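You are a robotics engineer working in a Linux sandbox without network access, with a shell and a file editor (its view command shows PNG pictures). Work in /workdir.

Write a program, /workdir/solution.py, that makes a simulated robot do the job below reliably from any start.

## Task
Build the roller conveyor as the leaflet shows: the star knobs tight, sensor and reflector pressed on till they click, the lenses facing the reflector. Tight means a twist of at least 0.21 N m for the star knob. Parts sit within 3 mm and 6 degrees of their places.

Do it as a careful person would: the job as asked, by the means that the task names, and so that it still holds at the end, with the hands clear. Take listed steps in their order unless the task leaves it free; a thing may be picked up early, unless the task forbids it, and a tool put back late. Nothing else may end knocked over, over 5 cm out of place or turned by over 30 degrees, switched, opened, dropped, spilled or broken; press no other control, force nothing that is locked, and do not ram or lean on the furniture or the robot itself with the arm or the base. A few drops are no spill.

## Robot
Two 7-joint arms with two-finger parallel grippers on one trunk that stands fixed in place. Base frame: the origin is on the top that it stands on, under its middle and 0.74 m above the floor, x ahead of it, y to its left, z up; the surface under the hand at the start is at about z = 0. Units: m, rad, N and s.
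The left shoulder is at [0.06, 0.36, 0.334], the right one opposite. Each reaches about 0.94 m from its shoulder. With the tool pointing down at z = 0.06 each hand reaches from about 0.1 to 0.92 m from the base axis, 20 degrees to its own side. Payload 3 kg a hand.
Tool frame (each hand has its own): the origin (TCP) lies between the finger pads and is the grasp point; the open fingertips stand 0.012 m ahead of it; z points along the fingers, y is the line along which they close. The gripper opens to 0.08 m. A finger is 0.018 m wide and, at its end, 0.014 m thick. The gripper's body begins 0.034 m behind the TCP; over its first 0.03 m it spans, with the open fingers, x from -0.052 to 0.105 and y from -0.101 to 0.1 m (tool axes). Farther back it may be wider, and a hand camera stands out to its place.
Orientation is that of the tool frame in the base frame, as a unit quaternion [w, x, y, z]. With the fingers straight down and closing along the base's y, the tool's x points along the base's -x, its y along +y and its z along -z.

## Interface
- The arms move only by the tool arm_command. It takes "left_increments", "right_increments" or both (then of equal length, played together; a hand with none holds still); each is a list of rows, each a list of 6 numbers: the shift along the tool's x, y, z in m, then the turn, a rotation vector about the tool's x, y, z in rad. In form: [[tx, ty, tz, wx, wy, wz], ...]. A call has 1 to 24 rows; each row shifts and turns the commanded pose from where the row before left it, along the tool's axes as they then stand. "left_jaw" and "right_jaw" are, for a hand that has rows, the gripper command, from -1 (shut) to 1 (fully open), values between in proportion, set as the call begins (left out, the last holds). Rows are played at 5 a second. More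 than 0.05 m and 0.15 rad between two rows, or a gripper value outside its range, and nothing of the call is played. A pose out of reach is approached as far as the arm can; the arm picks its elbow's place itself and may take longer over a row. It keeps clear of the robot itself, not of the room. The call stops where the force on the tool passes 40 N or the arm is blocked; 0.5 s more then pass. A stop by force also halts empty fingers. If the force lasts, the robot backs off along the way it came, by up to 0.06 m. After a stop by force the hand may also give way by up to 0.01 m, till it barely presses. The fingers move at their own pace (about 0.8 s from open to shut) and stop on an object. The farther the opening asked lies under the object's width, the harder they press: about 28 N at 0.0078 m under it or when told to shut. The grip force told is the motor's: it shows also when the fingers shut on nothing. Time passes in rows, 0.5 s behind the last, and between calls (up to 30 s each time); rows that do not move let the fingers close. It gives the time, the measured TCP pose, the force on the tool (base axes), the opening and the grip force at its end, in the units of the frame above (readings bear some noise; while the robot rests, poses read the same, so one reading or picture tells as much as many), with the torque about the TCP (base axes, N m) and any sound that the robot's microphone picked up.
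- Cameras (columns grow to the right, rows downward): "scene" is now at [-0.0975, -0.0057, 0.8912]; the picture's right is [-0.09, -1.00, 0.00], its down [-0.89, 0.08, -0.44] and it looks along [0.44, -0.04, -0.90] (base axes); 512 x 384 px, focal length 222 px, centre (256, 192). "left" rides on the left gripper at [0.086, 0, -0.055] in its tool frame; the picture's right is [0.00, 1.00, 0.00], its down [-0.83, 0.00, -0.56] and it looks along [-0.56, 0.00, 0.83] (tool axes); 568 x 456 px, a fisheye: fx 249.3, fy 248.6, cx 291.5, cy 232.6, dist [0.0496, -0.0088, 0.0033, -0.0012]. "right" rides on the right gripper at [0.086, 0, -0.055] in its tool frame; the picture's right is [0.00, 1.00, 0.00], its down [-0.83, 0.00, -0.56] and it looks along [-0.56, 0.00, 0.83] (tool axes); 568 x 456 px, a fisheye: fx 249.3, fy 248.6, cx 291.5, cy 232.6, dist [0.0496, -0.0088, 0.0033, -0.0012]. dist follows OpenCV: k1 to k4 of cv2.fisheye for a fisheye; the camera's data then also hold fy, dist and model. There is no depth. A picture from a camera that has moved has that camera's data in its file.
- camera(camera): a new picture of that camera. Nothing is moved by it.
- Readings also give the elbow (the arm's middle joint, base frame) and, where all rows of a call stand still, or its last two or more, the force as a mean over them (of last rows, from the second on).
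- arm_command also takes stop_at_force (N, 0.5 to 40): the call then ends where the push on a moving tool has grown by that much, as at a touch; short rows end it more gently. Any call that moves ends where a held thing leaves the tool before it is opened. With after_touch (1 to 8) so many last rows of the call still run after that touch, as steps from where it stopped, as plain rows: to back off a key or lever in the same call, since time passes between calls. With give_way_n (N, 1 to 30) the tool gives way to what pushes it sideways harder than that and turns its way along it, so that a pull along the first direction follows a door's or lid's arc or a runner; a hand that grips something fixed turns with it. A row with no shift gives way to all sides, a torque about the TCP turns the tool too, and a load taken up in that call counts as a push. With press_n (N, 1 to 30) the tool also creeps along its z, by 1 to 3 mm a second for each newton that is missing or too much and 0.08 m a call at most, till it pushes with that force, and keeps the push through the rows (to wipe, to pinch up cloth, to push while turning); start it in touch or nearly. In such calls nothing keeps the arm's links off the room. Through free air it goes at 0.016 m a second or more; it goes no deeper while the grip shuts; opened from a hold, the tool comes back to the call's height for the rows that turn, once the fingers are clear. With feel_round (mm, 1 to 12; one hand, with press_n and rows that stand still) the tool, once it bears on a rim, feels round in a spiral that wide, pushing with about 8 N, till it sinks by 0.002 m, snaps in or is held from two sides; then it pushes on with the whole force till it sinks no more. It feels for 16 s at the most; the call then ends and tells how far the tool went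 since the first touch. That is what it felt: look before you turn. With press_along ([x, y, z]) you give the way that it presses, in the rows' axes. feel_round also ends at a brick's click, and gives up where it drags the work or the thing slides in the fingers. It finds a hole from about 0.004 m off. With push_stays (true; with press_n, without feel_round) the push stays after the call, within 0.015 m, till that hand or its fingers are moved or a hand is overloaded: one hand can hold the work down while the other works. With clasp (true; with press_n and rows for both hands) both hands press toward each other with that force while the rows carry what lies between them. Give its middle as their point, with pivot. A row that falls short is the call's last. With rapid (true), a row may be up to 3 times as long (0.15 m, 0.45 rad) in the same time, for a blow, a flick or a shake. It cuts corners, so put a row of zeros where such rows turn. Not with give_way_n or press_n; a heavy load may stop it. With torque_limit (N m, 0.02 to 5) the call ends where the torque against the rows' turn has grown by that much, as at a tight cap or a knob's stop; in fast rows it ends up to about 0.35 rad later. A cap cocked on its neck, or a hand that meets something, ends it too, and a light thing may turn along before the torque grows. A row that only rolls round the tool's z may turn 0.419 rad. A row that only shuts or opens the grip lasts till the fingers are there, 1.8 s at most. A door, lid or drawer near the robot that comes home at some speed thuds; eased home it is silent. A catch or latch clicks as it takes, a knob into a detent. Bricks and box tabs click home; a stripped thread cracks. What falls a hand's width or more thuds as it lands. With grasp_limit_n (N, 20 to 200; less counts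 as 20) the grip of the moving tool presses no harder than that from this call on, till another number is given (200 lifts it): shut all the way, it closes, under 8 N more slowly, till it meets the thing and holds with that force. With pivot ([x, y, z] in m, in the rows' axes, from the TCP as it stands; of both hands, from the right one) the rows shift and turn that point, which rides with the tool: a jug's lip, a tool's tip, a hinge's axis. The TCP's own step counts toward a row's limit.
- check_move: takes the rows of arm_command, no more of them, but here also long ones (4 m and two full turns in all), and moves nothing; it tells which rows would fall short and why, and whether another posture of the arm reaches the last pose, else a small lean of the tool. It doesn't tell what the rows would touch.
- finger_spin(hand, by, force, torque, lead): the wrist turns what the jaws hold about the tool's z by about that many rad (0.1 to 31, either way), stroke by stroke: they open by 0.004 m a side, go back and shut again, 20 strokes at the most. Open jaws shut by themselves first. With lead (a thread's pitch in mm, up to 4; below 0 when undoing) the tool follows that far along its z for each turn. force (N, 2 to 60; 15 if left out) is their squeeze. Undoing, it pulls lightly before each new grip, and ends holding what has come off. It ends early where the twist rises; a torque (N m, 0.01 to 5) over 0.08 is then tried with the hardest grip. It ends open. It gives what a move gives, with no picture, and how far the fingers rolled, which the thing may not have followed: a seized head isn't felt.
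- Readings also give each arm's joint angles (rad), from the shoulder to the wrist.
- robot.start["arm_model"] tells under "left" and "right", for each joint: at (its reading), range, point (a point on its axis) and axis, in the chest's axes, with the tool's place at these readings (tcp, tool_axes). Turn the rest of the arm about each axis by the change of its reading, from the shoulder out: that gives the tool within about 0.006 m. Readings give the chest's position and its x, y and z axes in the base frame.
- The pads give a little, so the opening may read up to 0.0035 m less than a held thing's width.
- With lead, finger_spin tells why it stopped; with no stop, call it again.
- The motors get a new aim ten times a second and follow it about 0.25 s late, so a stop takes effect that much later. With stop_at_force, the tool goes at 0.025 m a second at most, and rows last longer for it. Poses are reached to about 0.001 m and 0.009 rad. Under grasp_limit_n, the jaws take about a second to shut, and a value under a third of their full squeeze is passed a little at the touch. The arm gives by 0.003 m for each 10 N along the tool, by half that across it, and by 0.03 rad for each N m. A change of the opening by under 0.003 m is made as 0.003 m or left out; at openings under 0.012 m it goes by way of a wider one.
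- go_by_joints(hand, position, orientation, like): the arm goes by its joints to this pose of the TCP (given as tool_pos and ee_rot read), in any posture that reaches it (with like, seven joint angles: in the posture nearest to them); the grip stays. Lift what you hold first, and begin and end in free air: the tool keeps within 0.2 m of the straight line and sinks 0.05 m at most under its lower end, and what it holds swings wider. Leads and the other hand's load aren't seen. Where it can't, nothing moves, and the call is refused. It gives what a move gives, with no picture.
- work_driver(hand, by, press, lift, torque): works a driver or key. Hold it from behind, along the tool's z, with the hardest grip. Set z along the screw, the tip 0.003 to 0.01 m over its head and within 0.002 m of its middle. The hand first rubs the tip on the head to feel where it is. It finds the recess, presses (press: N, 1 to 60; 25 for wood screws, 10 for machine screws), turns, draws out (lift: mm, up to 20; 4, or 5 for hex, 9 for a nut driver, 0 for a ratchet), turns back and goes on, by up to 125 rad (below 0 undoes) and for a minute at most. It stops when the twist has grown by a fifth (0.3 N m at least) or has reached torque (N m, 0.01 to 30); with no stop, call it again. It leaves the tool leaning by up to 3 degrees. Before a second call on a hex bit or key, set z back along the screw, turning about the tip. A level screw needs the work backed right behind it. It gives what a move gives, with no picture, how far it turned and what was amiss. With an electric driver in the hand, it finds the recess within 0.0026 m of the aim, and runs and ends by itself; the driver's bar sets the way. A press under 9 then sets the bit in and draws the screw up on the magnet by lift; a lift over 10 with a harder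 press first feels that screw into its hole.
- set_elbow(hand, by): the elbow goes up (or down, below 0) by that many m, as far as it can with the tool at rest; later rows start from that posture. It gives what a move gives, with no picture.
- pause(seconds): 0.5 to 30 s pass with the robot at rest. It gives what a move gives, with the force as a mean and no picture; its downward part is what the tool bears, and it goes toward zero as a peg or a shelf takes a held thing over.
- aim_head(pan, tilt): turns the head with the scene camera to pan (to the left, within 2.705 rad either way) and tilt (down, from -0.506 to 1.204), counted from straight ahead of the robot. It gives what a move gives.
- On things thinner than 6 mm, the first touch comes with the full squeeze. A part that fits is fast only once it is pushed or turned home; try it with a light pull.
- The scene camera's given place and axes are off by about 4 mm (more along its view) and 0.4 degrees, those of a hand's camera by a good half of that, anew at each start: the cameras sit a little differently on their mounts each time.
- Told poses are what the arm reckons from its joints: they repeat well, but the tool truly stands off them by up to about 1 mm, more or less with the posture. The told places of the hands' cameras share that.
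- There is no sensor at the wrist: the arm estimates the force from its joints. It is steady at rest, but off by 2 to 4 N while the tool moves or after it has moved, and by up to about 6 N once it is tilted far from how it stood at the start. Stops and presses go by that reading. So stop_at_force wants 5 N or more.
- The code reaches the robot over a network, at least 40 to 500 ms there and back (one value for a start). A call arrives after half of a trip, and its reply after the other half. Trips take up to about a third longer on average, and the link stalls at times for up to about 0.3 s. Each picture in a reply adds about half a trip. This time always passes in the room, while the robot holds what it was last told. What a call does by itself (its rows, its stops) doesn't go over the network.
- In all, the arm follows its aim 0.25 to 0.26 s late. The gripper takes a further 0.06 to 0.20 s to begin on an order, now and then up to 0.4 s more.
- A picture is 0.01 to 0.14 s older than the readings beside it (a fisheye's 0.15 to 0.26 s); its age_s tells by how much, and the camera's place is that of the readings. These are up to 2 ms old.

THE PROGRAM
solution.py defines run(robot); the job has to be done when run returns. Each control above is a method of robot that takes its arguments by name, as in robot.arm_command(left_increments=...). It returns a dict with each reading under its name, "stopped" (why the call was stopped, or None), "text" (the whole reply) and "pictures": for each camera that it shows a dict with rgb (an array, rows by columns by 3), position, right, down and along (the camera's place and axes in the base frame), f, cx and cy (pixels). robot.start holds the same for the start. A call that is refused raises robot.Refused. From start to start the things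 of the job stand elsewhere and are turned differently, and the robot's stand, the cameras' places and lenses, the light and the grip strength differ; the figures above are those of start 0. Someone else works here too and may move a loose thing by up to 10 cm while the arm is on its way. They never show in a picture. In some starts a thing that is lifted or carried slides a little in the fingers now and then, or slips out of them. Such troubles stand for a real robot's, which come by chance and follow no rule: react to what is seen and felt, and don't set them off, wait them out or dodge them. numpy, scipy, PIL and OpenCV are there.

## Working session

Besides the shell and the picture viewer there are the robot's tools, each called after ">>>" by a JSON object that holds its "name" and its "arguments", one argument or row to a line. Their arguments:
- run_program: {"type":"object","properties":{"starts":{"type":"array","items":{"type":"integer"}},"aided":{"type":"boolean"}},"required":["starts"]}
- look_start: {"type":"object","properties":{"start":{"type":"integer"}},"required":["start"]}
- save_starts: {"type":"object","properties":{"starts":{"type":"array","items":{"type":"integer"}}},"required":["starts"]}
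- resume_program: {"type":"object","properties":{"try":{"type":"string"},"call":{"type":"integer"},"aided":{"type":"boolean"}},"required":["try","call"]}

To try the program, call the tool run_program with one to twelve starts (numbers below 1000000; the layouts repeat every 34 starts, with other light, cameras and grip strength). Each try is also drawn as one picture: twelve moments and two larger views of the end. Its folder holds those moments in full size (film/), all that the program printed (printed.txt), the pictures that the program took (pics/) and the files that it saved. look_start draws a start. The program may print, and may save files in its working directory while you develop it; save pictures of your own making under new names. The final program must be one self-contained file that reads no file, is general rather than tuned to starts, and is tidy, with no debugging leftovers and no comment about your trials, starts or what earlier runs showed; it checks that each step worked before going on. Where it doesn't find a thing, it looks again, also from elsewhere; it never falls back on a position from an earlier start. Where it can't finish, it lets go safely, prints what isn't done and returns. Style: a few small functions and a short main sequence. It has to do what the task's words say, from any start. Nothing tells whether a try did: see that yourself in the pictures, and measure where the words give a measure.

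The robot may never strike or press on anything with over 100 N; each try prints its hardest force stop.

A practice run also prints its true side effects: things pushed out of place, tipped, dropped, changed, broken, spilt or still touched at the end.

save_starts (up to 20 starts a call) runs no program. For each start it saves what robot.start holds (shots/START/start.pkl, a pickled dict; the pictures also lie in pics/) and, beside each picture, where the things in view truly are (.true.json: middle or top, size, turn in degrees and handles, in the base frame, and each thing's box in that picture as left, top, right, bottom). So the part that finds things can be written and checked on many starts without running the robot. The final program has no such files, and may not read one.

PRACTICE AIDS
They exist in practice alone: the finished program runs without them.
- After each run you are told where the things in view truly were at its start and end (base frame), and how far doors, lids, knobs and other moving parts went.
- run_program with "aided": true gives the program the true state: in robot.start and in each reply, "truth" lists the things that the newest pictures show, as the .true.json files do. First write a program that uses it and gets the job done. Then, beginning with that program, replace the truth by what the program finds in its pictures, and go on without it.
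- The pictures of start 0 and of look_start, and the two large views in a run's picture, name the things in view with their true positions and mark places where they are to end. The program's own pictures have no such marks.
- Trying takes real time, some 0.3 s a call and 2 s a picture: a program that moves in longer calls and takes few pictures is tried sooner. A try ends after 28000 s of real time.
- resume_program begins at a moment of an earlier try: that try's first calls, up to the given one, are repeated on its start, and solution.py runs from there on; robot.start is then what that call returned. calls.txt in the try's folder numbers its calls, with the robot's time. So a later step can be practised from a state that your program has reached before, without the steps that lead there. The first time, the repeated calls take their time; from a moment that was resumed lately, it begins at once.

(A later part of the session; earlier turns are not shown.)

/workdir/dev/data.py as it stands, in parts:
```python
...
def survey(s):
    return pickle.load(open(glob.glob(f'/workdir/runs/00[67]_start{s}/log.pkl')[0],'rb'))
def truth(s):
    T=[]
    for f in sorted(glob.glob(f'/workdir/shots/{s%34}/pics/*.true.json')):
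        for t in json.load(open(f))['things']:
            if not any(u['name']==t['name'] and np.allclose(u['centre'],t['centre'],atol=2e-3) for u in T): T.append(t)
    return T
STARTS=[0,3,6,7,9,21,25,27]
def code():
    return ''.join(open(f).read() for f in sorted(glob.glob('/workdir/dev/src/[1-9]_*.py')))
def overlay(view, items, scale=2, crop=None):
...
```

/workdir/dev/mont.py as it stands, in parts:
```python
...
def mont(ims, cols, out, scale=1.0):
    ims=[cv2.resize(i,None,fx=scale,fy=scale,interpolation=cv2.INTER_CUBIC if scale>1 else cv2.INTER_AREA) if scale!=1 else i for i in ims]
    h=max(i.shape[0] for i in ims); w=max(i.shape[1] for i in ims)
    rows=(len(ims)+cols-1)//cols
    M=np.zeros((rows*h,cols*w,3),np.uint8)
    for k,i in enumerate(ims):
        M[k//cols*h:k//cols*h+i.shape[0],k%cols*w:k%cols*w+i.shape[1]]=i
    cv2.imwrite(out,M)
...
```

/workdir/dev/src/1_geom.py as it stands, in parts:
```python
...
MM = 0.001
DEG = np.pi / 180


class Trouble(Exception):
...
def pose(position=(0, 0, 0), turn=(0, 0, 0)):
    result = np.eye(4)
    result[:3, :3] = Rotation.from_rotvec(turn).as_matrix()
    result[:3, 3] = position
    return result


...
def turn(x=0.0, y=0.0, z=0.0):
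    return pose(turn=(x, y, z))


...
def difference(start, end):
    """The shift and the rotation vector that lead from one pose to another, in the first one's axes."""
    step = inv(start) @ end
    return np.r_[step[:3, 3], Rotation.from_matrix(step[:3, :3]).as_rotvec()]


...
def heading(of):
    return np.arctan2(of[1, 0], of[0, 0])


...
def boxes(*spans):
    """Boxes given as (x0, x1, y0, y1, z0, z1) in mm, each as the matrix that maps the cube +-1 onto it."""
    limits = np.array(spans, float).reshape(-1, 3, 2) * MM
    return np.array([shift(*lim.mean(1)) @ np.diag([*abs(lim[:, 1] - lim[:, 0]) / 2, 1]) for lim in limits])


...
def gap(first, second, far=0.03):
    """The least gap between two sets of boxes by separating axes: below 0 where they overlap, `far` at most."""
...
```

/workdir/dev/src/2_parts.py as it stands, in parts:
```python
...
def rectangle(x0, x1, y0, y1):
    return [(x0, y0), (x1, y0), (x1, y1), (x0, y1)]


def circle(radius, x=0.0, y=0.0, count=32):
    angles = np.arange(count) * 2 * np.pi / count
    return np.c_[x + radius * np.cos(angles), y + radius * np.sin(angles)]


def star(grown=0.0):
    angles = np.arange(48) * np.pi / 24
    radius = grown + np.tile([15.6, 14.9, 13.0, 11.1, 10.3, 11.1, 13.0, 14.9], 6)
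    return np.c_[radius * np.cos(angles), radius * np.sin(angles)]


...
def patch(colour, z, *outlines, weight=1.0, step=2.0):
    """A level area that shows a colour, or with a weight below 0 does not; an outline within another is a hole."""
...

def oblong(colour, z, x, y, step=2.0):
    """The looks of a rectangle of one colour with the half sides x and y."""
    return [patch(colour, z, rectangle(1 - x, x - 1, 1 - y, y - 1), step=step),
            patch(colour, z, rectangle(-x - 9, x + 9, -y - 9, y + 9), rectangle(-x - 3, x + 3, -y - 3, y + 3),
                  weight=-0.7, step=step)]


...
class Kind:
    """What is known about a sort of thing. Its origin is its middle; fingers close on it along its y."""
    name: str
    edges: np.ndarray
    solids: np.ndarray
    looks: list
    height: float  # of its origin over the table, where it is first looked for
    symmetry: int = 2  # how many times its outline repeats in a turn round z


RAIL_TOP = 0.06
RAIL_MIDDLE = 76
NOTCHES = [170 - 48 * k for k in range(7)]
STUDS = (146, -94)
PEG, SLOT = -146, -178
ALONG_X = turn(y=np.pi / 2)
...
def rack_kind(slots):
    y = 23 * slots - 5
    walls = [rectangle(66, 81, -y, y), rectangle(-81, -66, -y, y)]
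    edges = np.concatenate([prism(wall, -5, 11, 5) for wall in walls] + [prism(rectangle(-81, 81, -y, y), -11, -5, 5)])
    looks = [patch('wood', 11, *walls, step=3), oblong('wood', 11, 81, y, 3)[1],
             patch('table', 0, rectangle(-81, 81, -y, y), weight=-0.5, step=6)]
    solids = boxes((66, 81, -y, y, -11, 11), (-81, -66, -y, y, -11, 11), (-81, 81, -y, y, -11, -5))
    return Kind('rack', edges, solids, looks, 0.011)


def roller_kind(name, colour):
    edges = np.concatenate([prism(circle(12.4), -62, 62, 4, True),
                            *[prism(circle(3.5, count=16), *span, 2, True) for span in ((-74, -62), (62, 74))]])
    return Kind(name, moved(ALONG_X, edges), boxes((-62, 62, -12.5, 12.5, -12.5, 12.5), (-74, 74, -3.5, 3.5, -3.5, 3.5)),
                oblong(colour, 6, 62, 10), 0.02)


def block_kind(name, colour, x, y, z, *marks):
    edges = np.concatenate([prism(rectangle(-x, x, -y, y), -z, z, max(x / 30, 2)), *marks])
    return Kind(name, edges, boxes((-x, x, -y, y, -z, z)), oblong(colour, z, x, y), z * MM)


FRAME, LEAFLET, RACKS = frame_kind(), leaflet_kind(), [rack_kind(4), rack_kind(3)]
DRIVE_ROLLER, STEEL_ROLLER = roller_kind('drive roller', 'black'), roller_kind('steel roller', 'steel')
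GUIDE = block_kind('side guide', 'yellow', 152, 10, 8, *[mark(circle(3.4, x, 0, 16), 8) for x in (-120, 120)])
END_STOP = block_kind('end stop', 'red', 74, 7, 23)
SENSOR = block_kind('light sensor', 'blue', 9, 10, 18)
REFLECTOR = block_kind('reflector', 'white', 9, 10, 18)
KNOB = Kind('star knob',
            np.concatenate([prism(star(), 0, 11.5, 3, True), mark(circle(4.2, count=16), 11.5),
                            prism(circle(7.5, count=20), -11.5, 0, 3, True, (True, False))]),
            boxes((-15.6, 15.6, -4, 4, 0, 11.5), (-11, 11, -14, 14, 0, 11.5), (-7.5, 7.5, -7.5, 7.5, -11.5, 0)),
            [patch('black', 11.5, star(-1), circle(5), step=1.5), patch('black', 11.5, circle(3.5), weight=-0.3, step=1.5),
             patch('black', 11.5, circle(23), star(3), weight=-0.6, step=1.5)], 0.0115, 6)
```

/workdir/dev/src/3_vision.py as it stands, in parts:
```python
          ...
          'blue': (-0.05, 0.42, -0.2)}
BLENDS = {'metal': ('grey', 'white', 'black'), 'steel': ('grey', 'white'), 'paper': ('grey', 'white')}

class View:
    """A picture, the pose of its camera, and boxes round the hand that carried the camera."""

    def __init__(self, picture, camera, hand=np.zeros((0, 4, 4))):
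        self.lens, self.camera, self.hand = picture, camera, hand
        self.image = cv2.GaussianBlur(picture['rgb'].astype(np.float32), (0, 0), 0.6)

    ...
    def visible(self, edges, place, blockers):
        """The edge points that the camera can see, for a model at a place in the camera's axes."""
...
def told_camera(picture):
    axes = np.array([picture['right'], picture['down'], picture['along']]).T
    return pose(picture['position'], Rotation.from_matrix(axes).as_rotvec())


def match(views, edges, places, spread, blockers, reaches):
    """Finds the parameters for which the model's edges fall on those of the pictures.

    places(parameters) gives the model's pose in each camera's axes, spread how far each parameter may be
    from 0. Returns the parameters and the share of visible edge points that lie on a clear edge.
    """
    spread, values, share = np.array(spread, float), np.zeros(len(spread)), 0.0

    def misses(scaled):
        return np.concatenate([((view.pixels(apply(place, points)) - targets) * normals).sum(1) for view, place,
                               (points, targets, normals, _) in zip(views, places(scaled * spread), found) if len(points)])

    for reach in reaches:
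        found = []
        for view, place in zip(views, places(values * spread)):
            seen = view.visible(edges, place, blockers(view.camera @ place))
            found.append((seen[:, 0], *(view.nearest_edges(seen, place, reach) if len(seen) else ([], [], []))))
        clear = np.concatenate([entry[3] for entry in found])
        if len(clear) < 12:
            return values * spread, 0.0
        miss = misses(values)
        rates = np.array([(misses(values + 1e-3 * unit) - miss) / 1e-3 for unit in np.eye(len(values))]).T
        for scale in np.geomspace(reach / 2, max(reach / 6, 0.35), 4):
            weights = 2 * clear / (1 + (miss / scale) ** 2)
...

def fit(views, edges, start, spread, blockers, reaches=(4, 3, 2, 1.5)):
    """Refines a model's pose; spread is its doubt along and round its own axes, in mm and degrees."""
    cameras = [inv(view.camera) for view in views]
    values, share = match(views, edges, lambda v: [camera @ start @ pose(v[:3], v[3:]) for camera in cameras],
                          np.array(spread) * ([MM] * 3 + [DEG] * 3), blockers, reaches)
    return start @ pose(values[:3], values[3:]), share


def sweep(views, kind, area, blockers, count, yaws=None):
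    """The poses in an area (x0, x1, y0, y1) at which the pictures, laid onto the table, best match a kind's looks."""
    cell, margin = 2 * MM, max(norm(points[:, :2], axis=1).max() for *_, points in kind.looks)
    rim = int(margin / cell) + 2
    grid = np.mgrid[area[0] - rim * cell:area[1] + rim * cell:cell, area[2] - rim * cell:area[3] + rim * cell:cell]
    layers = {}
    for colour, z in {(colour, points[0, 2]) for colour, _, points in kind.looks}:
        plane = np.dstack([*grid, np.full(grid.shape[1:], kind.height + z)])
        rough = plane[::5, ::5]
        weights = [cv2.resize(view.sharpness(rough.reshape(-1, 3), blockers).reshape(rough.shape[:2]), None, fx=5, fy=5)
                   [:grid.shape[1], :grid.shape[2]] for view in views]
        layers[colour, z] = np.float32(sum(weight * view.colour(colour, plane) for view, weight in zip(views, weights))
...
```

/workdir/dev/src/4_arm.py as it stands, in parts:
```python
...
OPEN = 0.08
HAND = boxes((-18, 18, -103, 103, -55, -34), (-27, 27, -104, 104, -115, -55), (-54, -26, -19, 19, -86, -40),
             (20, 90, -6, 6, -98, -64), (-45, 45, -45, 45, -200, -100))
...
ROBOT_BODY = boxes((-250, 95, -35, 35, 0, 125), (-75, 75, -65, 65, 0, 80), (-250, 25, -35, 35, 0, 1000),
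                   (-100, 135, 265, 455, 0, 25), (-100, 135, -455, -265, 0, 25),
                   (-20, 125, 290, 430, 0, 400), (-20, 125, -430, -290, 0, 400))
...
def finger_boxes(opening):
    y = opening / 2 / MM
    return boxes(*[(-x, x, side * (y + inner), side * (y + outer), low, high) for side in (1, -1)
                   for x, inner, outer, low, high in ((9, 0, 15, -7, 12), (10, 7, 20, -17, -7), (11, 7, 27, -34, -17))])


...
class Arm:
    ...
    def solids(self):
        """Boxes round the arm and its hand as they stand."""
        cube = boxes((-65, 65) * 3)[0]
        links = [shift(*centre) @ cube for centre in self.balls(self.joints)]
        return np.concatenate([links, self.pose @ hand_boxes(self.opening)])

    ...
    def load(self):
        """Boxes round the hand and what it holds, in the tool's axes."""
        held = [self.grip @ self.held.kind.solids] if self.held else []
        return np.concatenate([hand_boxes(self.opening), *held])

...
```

```bash
cd /workdir
python3 - <<'E'
s=open('dev/src/2_parts.py').read()
s=s.replace('''def oblong(colour, z, x, y, step=2.0):
    """The looks of a rectangle of one colour with the half sides x and y."""
    return [patch(colour, z, rectangle(1 - x, x - 1, 1 - y, y - 1), step=step),
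            patch(colour, z, rectangle(-x - 9, x + 9, -y - 9, y + 9), rectangle(-x - 3, x + 3, -y - 3, y + 3),
                  weight=-0.7, step=step)]
''','''def oblong(colour, z, x, y, ground='table'):
    """The looks of a rectangle of one colour with the half sides x and y."""
    rim = rectangle(-x - 9, x + 9, -y - 9, y + 9), rectangle(-x - 3, x + 3, -y - 3, y + 3)
    return [patch(colour, z, rectangle(1 - x, x - 1, 1 - y, y - 1)), patch(colour, z, *rim, weight=-0.5),
            patch(ground, z, *rim, weight=0.2)]
''')
s=s.replace('''    symmetry: int = 2  # how many times its outline repeats in a turn round z
''','''    symmetry: int = 2  # how many times its outline repeats in a turn round z
    guesses: tuple = (0,)  # turns in degrees by which a first look may be mistaken
    fill: float = 1.0  # how much of its boxes' cross-section is solid

    @property
    def half(self):
        return (abs(self.solids[:, :3, 3]) + abs(self.solids[:, :3, :3]).sum(2)).max(0)
''')
s=s.replace("oblong('wood', 11, 81, y, 3)[1],","*oblong('wood', 11, 81, y)[1:],")
s=s.replace("oblong(colour, 6, 62, 10), 0.02)","oblong(colour, 6, 62, 10, 'ground'), 0.02, fill=0.7)")
s=s.replace("    return Kind(name, edges, boxes((-x, x, -y, y, -z, z)), oblong(colour, z, x, y), z * MM)",
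"    return Kind(name, edges, boxes((-x, x, -y, y, -z, z)), oblong(colour, z, x, y), z * MM,\n                guesses=(0,) if x > 2 * y else (0, 30, 60, 90, 120, 150))")
s=s[:s.index("            [patch('black', 11.5, star(-1)")]+'''            [patch('black', 11.5, star(-1), circle(5), weight=0.6), patch('metal', 11.5, star(-1), weight=0.4),
             patch('black', 11.5, circle(3.5), weight=-0.2), patch('black', 11.5, circle(24), star(3), weight=-0.5),
             patch('wood', 11.5, circle(24), star(3), weight=-0.5), patch('table', 11.5, circle(24), star(3), weight=0.3)],
            0.0115, 6, (0, 20, 40), 0.8)


'''
open('dev/src/2_parts.py','w').write(s)
s=open('dev/src/3_vision.py').read()
s=s.replace("'paper': ('grey', 'white')}","'paper': ('grey', 'white'),\n          'ground': ('table', 'wood'), 'lens': ('red', 'wood')}")
s=s.replace('''    cell, margin = 2 * MM, max(norm(points[:, :2], axis=1).max() for *_, points in kind.looks)
''','''    margin = max(norm(points[:, :2], axis=1).max() for *_, points in kind.looks)
    cell = max(2 * MM, margin / 45)
''')
s=s.replace('''def fit(views, edges, start, spread, blockers, reaches=(4, 3, 2, 1.5)):
    """Refines a model's pose; spread is its doubt along and round its own axes, in mm and degrees."""
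    cameras = [inv(view.camera) for view in views]
    values, share = match(views, edges, lambda v: [camera @ start @ pose(v[:3], v[3:]) for camera in cameras],
                          np.array(spread) * ([MM] * 3 + [DEG] * 3), blockers, reaches)
''','''def fit(views, kind, start, spread, blockers, reaches=(5, 4, 3, 2, 1.5)):
    """Refines a thing's pose; spread is its doubt along and round its own axes, in mm and degrees."""
    cameras = [inv(view.camera) for view in views]
    values, share = match(views, kind, lambda v: [camera @ start @ pose(v[:3], v[3:]) for camera in cameras],
                          np.array(spread) * ([MM] * 3 + [DEG] * 3), blockers, reaches)
''')
s=s.replace("def match(views, edges, places,","def match(views, kind, places,")
s=s.replace("seen = view.visible(edges, place, blockers(view.camera @ place))","seen = view.visible(kind.edges, place, np.concatenate([blockers, view.camera @ place @ core]))")
s=s.replace("np.zeros(len(spread)), 0.0\n","np.zeros(len(spread)), 0.0\n    core = kind.solids @ np.diag([1, kind.fill, kind.fill, 1])\n")
s=s.replace("def __init__(self, picture, camera, hand=np.zeros((0, 4, 4))):","def __init__(self, picture, camera, hand=NOTHING):")
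open('dev/src/3_vision.py','w').write(s)
s=open('dev/src/1_geom.py').read()
s=s.replace("DEG = np.pi / 180\n","DEG = np.pi / 180\nNOTHING = np.zeros((0, 4, 4))\n")
open('dev/src/1_geom.py','w').write(s)
E
cat > /tmp/a.py <<'E'
import sys,time; sys.path.insert(0,'dev')
from data import *; exec(code()); from mont import mont
np.set_printoptions(precision=3,suppress=True,linewidth=200)
cal=pickle.load(open('dev/cal.pkl','rb'))
for s in STARTS:
    L=survey(s); T=truth(s)
    V=[View(e['pic'],told_camera(e['pic'])@cal[s][i//5][1],e['tool']@np.concatenate([finger_boxes(OPEN),HAND])) for i,e in enumerate(L[1:])]
    W=[V[0],V[4],V[5],V[9]]
    F=cal[s][0][0]; B=F@FRAME.solids
    c=sweep(W,LEAFLET,(.45,.65,-.2,.3),B,2,np.arange(-30,31,2)*DEG)
    Lf,sh=fit(V,LEAFLET,c[0][0],(10,10,.5,.2,.3,3),B,(8,6,4,3,2))
    print(s,'leaflet',c[0][0][:2,3],round(heading(c[0][0])/DEG),round(c[0][1],2),Lf[:3,3],difference(np.eye(4),Lf)[3:]/DEG,round(sh,2))
    if s in (9,21): mont([overlay(v,[(LEAFLET.edges,Lf,B)],2) for v in (V[1],V[4])],2,f'v/l{s}.png')
    B=np.concatenate([B,Lf@LEAFLET.solids,ROBOT_BODY])
    for k,n in ((RACKS[0],2),(RACKS[1],2),(DRIVE_ROLLER,2),(STEEL_ROLLER,8),(GUIDE,3),(END_STOP,2),(SENSOR,2),(REFLECTOR,3),(KNOB,7)):
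        t0=time.time()
        c=sweep(W,k,(.08,.65,-.58,.62),B,n)
        o=[]
        for p,sc in c:
            if sc<0.3 or gap(p@k.solids,B)<-.006: continue
            p,sh=max((fit(W,k,p@turn(z=g*DEG),(4,4,1,.3,.3,6),B) for g in k.guesses),key=lambda r:r[1])
            d,t=min([(norm(np.array(t['centre'][:2])-p[:2,3]),t) for t in T if t['name']==k.name] or [(9,0)],key=lambda x:x[0])
            if d<.02:
                per=360/k.symmetry; dy=(heading(p)/DEG-t['yaw']-(90 if k in(END_STOP,SENSOR,REFLECTOR) else 0)+per/2)%per-per/2
            o.append(f'{sc:.2f},{sh:.2f}'+(f'/{d*1000:.1f}/{dy:.0f}' if d<.02 else f'@{p[0,3]:.2f},{p[1,3]:.2f}'))
        print('  ',k.name,'  '.join(o),f'({time.time()-t0:.1f}s)')
E
python3 /tmp/a.py 2>&1 | head -100
```

```text
0 leaflet [ 0.477 -0.061] -2 1.24 [ 0.474 -0.067  0.001] [-0.42  -0.238 -0.483] 0.34
   rack 0.94,0.64@0.47,0.29  0.61,0.37@0.47,-0.38 (2.5s)
   rack 0.91,0.54@0.47,0.30  0.89,0.60@0.48,-0.38 (2.4s)
   drive roller 1.12,0.73/0.3/0 (1.6s)
   steel roller 1.13,0.65/1.2/0  1.12,0.54/1.6/-1  1.08,0.60/1.3/0  1.07,0.59/1.3/0  1.07,0.51/2.0/-1  1.05,0.41/12.6/5  1.05,0.69/0.8/-0 (1.8s)
   side guide 1.10,0.73/1.0/-0  1.03,0.83/0.9/0 (1.2s)
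   end stop 0.89,0.65/2.2/-0 (1.6s)
   light sensor 1.14,0.63/1.6/5  0.75,0.15@0.20,0.55 (0.9s)
   reflector 1.04,0.62/0.5/7 (0.8s)
   star knob 1.06,0.67/1.4/0  1.01,0.73/0.7/-0  1.00,0.67/1.6/-3  0.96,0.80/0.7/0  0.60,0.19@0.63,0.15  0.57,0.19@0.53,0.19  0.56,0.84@0.32,0.11 (1.4s)
3 leaflet [ 0.547 -0.018] 0 1.21 [ 0.555 -0.003 -0.   ] [ 0.274 -0.216 -3.396] 0.3
   rack 0.91,0.55@0.54,0.39  0.64,0.49@0.42,-0.23 (2.5s)
   rack 0.95,0.61@0.40,-0.23  0.84,0.52@0.54,0.39 (2.4s)
   drive roller 1.12,0.60/1.1/0 (1.6s)
   steel roller 1.13,0.50/0.9/0  1.12,0.51/0.4/-0  1.11,0.50/0.2/1  1.11,0.47/2.9/-0  1.06,0.52/1.0/0  1.01,0.60/0.6/1  0.87,0.21@0.63,0.21  0.86,0.27@0.53,-0.12 (1.9s)
   side guide 1.07,0.88/0.7/0  1.07,0.84/1.1/-0 (1.3s)
   end stop 0.87,0.88/0.7/1 (1.5s)
   light sensor 1.08,0.62/1.4/5  0.86,0.24@0.11,-0.54 (0.9s)
   reflector 1.04,0.63/0.8/2  0.77,0.27@0.13,-0.55 (0.8s)
   star knob 1.02,0.71/0.2/-0  0.95,0.74/1.5/1  0.91,0.69/0.9/-2  0.86,0.72/0.7/-2  0.61,0.36@0.35,0.43  0.60,0.27@0.32,0.22 (1.4s)
6 leaflet [0.563 0.186] -2 1.57 [0.575 0.186 0.004] [ 0.042 -0.631 -2.794] 0.82
   rack 0.93,0.57@0.44,0.44  0.66,0.39@0.45,-0.16 (2.4s)
   rack 0.93,0.67@0.44,-0.16  0.87,0.55@0.44,0.44 (2.4s)
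   drive roller 1.16,0.63/0.5/0  0.48,0.17@0.26,-0.09 (1.6s)
   steel roller 1.14,0.57/1.7/-0  1.12,0.58/1.5/-1  1.10,0.59/2.3/-0  1.08,0.66/0.3/-1  1.05,0.64/1.6/0  1.04,0.54/12.4/-0  1.04,0.50/1.9/-1  1.02,0.40@0.56,0.04 (1.7s)
   side guide 1.10,0.67/0.9/0  1.05,0.70/0.7/0 (1.2s)
   end stop 0.88,0.78/0.8/-1 (1.5s)
   light sensor 1.07,0.75/0.3/-2 (0.8s)
   reflector 1.06,0.74/0.5/-2  0.77,0.31@0.13,-0.46 (0.8s)
   star knob 1.04,0.65/1.0/-2  1.00,0.76/0.9/1  0.97,0.74/0.7/1  0.88,0.66/0.9/1  0.63,0.40@0.23,0.51  0.57,0.12@0.53,0.20  0.57,0.21@0.22,-0.46 (1.4s)
7 leaflet [0.568 0.079] -4 1.22 [0.579 0.078 0.   ] [-0.415 -0.177 -5.824] 0.22
   rack 0.94,0.64@0.44,0.37  0.68,0.38@0.47,-0.23 (2.5s)
   rack 0.94,0.66@0.48,-0.24  0.87,0.58@0.43,0.37 (2.3s)
   drive roller 1.15,0.70/1.1/-0  0.57,0.29@0.66,-0.16 (1.7s)
   steel roller 1.13,0.60/0.8/0  1.12,0.66/1.8/1  1.11,0.60/0.7/-0  1.11,0.59/2.2/0  1.09,0.61/0.9/-1  1.09,0.60/0.9/1 (1.8s)
   side guide 1.11,0.83/0.6/-0  1.03,0.90/0.8/0 (1.3s)
   end stop 1.00,0.79/0.9/-0 (1.6s)
   light sensor 1.14,0.67/1.4/1  0.86,0.23@0.11,-0.54 (0.9s)
   reflector 1.09,0.67/1.2/-2  0.76,0.43@0.63,-0.14 (1.0s)
   star knob 0.99,0.72/1.8/0  0.98,0.75/1.1/-0  0.95,0.68/0.9/1  0.90,0.70/1.2/-1  0.63,0.38@0.28,0.28  0.58,0.54@0.32,0.22  0.53,0.27@0.58,0.19 (1.5s)
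9 leaflet [ 0.52  -0.184] 14 1.25 [ 0.534 -0.187  0.001] [-0.926 -0.67  13.504] 0.41
   rack 0.97,0.66@0.45,0.30  0.60,0.44@0.40,-0.32 (2.5s)
   rack 0.90,0.68@0.40,-0.32  0.89,0.59@0.45,0.30 (2.4s)
   drive roller 1.14,0.71/0.6/-0  0.61,0.23@0.60,0.00 (1.6s)
   steel roller 1.13,0.60/0.3/-1  1.12,0.60/0.7/0  1.11,0.56/1.3/-1  1.10,0.60/0.2/-1  1.07,0.58/0.8/-1  1.04,0.57/1.3/0 (1.8s)
   side guide 1.08,0.90/1.5/-0  1.04,0.88/1.3/0 (1.2s)
   end stop 0.87,0.86/0.9/-1  0.31,0.12@0.22,-0.28 (1.5s)
   light sensor 1.09,0.78/0.8/6  0.75,0.12@0.21,0.55 (0.8s)
   reflector 1.07,0.65/0.3/-6 (0.8s)
   star knob 1.10,0.77/0.7/-1  1.08,0.74/0.8/0  1.04,0.67/0.8/-3  0.94,0.74/1.5/-1  0.51,0.34@0.18,0.27 (1.4s)
21 leaflet [ 0.536 -0.034] -8 1.3 [ 0.545 -0.035  0.004] [-0.142 -0.733 -8.478] 0.84
   rack 0.92,0.68@0.44,0.40 (2.4s)
   rack 0.91,0.60@0.42,-0.32  0.87,0.52@0.44,0.40 (2.4s)
   drive roller 1.10,0.75/0.9/-0  0.51,0.39@0.62,-0.25 (1.6s)
   steel roller 1.14,0.56/1.1/0  1.12,0.50/0.7/-1  1.12,0.56/1.5/0  1.07,0.60/0.8/-0  1.06,0.53/1.6/-0  1.04,0.56/0.2/0 (1.8s)
   side guide 1.14,0.84/0.7/0  1.07,0.92/1.0/0 (1.3s)
   end stop 0.92,0.82/1.0/1 (1.5s)
   light sensor 1.09,0.75/0.9/-2  0.86,0.22@0.11,-0.54 (0.8s)
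   reflector 1.02,0.67/0.4/4 (0.8s)
   star knob 0.96,0.73/0.9/1  0.92,0.79/0.7/-1  0.86,0.80/0.8/-1  0.86,0.73/1.3/1  0.61,0.28@0.66,-0.26  0.60,0.11@0.53,0.18  0.60,0.34@0.27,0.29 (1.4s)
25 leaflet [ 0.552 -0.034] 0 1.2 [ 0.556 -0.026  0.   ] [ 0.044  0.032 -2.223] 0.13
   rack 0.95,0.63@0.46,0.40  0.63,0.34@0.45,-0.32 (2.5s)
   rack 0.91,0.61@0.46,-0.31  0.87,0.60@0.46,0.40 (2.4s)
   drive roller 1.15,0.54/1.2/1  0.45,0.22@0.28,-0.21 (1.6s)
   steel roller 1.13,0.65/1.3/-0  1.10,0.54/0.9/1  1.09,0.60/2.0/-0  1.08,0.54/2.1/1  1.08,0.58/1.2/-0  1.08,0.55/1.9/-0 (1.8s)
   side guide 1.07,0.62/0.5/0  1.06,0.58/0.9/1 (1.3s)
   end stop 0.93,0.80/0.6/0  0.51,0.16@0.20,-0.20 (1.6s)
   light sensor 1.14,0.70/0.7/4  0.86,0.26@0.11,-0.54 (0.9s)
   reflector 1.06,0.61/0.8/6 (0.8s)
   star knob 0.95,0.61/1.2/2  0.91,0.60/1.0/-0  0.90,0.71/0.4/-1  0.86,0.71/0.3/2  0.60,0.34@0.23,0.29  0.55,0.36@0.56,0.19 (1.5s)
27 leaflet [ 0.547 -0.071] -8 1.36 [ 0.554 -0.074  0.004] [-0.467 -0.786 -6.43 ] 0.61
   rack 0.92,0.60@0.53,0.29  0.61,0.33@0.46,-0.40 (2.6s)
   rack 0.88,0.59@0.47,-0.40  0.84,0.54@0.54,0.29 (2.5s)
   drive roller 1.13,0.56/2.5/-0  0.48,0.28@0.37,0.20 (1.6s)
   steel roller 1.14,0.61/2.4/1  1.10,0.60/2.1/-0  1.09,0.61/1.6/1  1.08,0.51/2.7/-1  1.08,0.57/2.8/0  1.07,0.55/4.0/-2  1.03,0.46/16.8/6  0.98,0.42@0.53,-0.22 (1.8s)
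   side guide 1.10,0.78/1.4/-0  1.09,0.70/1.8/-0 (1.3s)
   end stop 0.92,0.82/1.4/0 (1.5s)
   light sensor 1.07,0.67@0.18,-0.38  0.75,0.19@0.12,0.54 (0.8s)
   reflector 1.09,0.62/1.5/-4 (0.8s)
   star knob 1.13,0.64/2.0/-1  1.10,0.70/1.1/-0  1.06,0.69/1.5/-0  1.03,0.61/2.0/1  0.58,0.58@0.32,0.11  0.56,0.13@0.59,0.53 (1.5s)
```

```bash
cd /workdir && cat > /tmp/a.py <<'E'
import sys,time; sys.path.insert(0,'dev')
from data import *; exec(code()); from mont import mont
np.set_printoptions(precision=3,suppress=True,linewidth=200)
cal=pickle.load(open('dev/cal.pkl','rb'))
ims=[]
for s in STARTS:
    L=survey(s); T=truth(s)
    V=[View(e['pic'],told_camera(e['pic'])@cal[s][i//5][1],e['tool']@np.concatenate([finger_boxes(OPEN),HAND])) for i,e in enumerate(L[1:])]
    S=View(L[0]['pic'],told_camera(L[0]['pic']))
    F=cal[s][0][0]; B=F@FRAME.solids
    for W in ([S],V,V+[S]):
        c=sweep(W,LEAFLET,(.45,.65,-.25,.3),B,3,np.arange(-30,31,2)*DEG)
        r=[(*fit(V+[S],LEAFLET,p,(10,10,.5,.2,.3,3),B,(8,6,4,3,2)),sc) for p,sc in c]
        print(s,len(W),' | '.join(f'{sc:.2f} {Lf[:2,3]} {heading(Lf)/DEG:.1f} {sh:.2f}' for Lf,sh,sc in r))
    Lf=max(r,key=lambda x:x[1])[0]
    if s in (0,25): ims+=[overlay(v,[(LEAFLET.edges,Lf,B)],1) for v in (V[1],V[4],S)]
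mont(ims,3,'v/a.png')
E
python3 /tmp/a.py 2>&1 | head -100
```

```text
0 1 1.27 [ 0.482 -0.051] -0.1 0.23 | 0.96 [0.486 0.044] 3.0 0.25 | 0.95 [ 0.5  -0.15] 28.5 0.19
0 10 1.25 [ 0.514 -0.064] -3.1 0.41 | 0.97 [0.529 0.097] -28.4 0.16 | 0.96 [0.651 0.04 ] 6.4 0.18
0 11 1.25 [ 0.514 -0.064] -3.1 0.41 | 0.96 [0.529 0.097] -28.4 0.16 | 0.91 [ 0.485 -0.158] 28.2 0.14
3 1 1.29 [0.56  0.018] -6.8 0.42 | 1.07 [ 0.524 -0.073] 27.1 0.17 | 1.02 [ 0.483 -0.084] 15.8 0.08
3 10 1.23 [0.501 0.011] -1.1 0.12 | 1.16 [0.554 0.019] -9.4 0.68 | 1.14 [ 0.552 -0.01 ] -2.9 0.25
3 11 1.23 [0.501 0.011] -1.1 0.12 | 1.17 [0.554 0.019] -9.4 0.68 | 1.14 [ 0.552 -0.01 ] -2.9 0.25
6 1 1.57 [0.575 0.187] -2.8 0.79 | 1.11 [0.532 0.263] -27.5 0.19 | 1.05 [0.505 0.116] 28.7 0.15
6 10 1.51 [0.575 0.187] -2.8 0.79 | 1.13 [0.58 0.26] -3.3 0.50 | 1.07 [0.499 0.125] -1.4 0.15
6 11 1.51 [0.572 0.188] -3.2 0.43 | 1.13 [0.58 0.26] -3.3 0.50 | 1.06 [0.499 0.125] -1.4 0.15
7 1 1.61 [0.586 0.044] -0.3 0.74 | 1.11 [0.472 0.033] -1.3 0.17 | 0.83 [ 0.587 -0.153] 0.5 0.32
7 10 1.35 [0.553 0.041] -0.8 0.14 | 1.01 [ 0.639 -0.029] 26.4 0.21 | 0.95 [0.498 0.066] -2.0 0.15
7 11 1.36 [0.553 0.041] -0.7 0.15 | 0.96 [0.509 0.024] 1.6 0.22 | 0.95 [0.498 0.066] -2.0 0.15
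9 1 1.18 [ 0.565 -0.16 ] 0.3 0.28 | 1.14 [ 0.492 -0.227] 29.2 0.17 | 1.08 [ 0.53 -0.04] -25.9 0.15
9 10 1.19 [ 0.538 -0.184] 12.0 0.60 | 0.84 [ 0.619 -0.02 ] 25.0 0.13 | 0.82 [0.552 0.098] -23.2 0.12
9 11 1.19 [ 0.538 -0.184] 12.0 0.60 | 0.98 [ 0.522 -0.021] -24.8 0.12 | 0.78 [0.536 0.082] -19.2 0.12
21 1 1.37 [ 0.545 -0.036] -8.4 0.80 | 1.23 [ 0.485 -0.087] 15.0 0.16 | 1.20 [ 0.478 -0.022] -7.2 0.18
21 10 1.31 [ 0.524 -0.043] -1.9 0.34 | 1.27 [ 0.544 -0.036] -8.4 0.80 | 0.99 [ 0.611 -0.049] 19.3 0.25
21 11 1.31 [ 0.524 -0.043] -1.9 0.34 | 1.27 [ 0.544 -0.036] -8.4 0.80 | 1.07 [0.558 0.039] -8.4 0.53
25 1 1.57 [0.568 0.03 ] 1.5 0.58 | 1.25 [0.478 0.051] -0.5 0.22 | 1.09 [ 0.526 -0.062] 29.0 0.13
25 10 1.35 [0.566 0.039] -0.6 0.42 | 1.18 [0.491 0.049] 1.4 0.18 | 1.17 [0.501 0.014] 0.2 0.15
25 11 1.36 [0.566 0.039] -0.6 0.42 | 1.18 [0.491 0.049] 1.4 0.18 | 1.17 [0.501 0.014] 0.2 0.15
27 1 1.28 [ 0.555 -0.074] -6.5 0.56 | 1.19 [ 0.46  -0.055] 0.4 0.11 | 1.07 [ 0.525 -0.164] 25.8 0.22
27 10 1.32 [ 0.555 -0.074] -6.5 0.56 | 1.20 [ 0.492 -0.077] -0.1 0.13 | 1.13 [ 0.565 -0.005] -6.4 0.42
27 11 1.31 [ 0.555 -0.074] -6.5 0.56 | 1.20 [ 0.492 -0.077] -0.1 0.13 | 1.13 [ 0.565 -0.005] -6.4 0.42
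```

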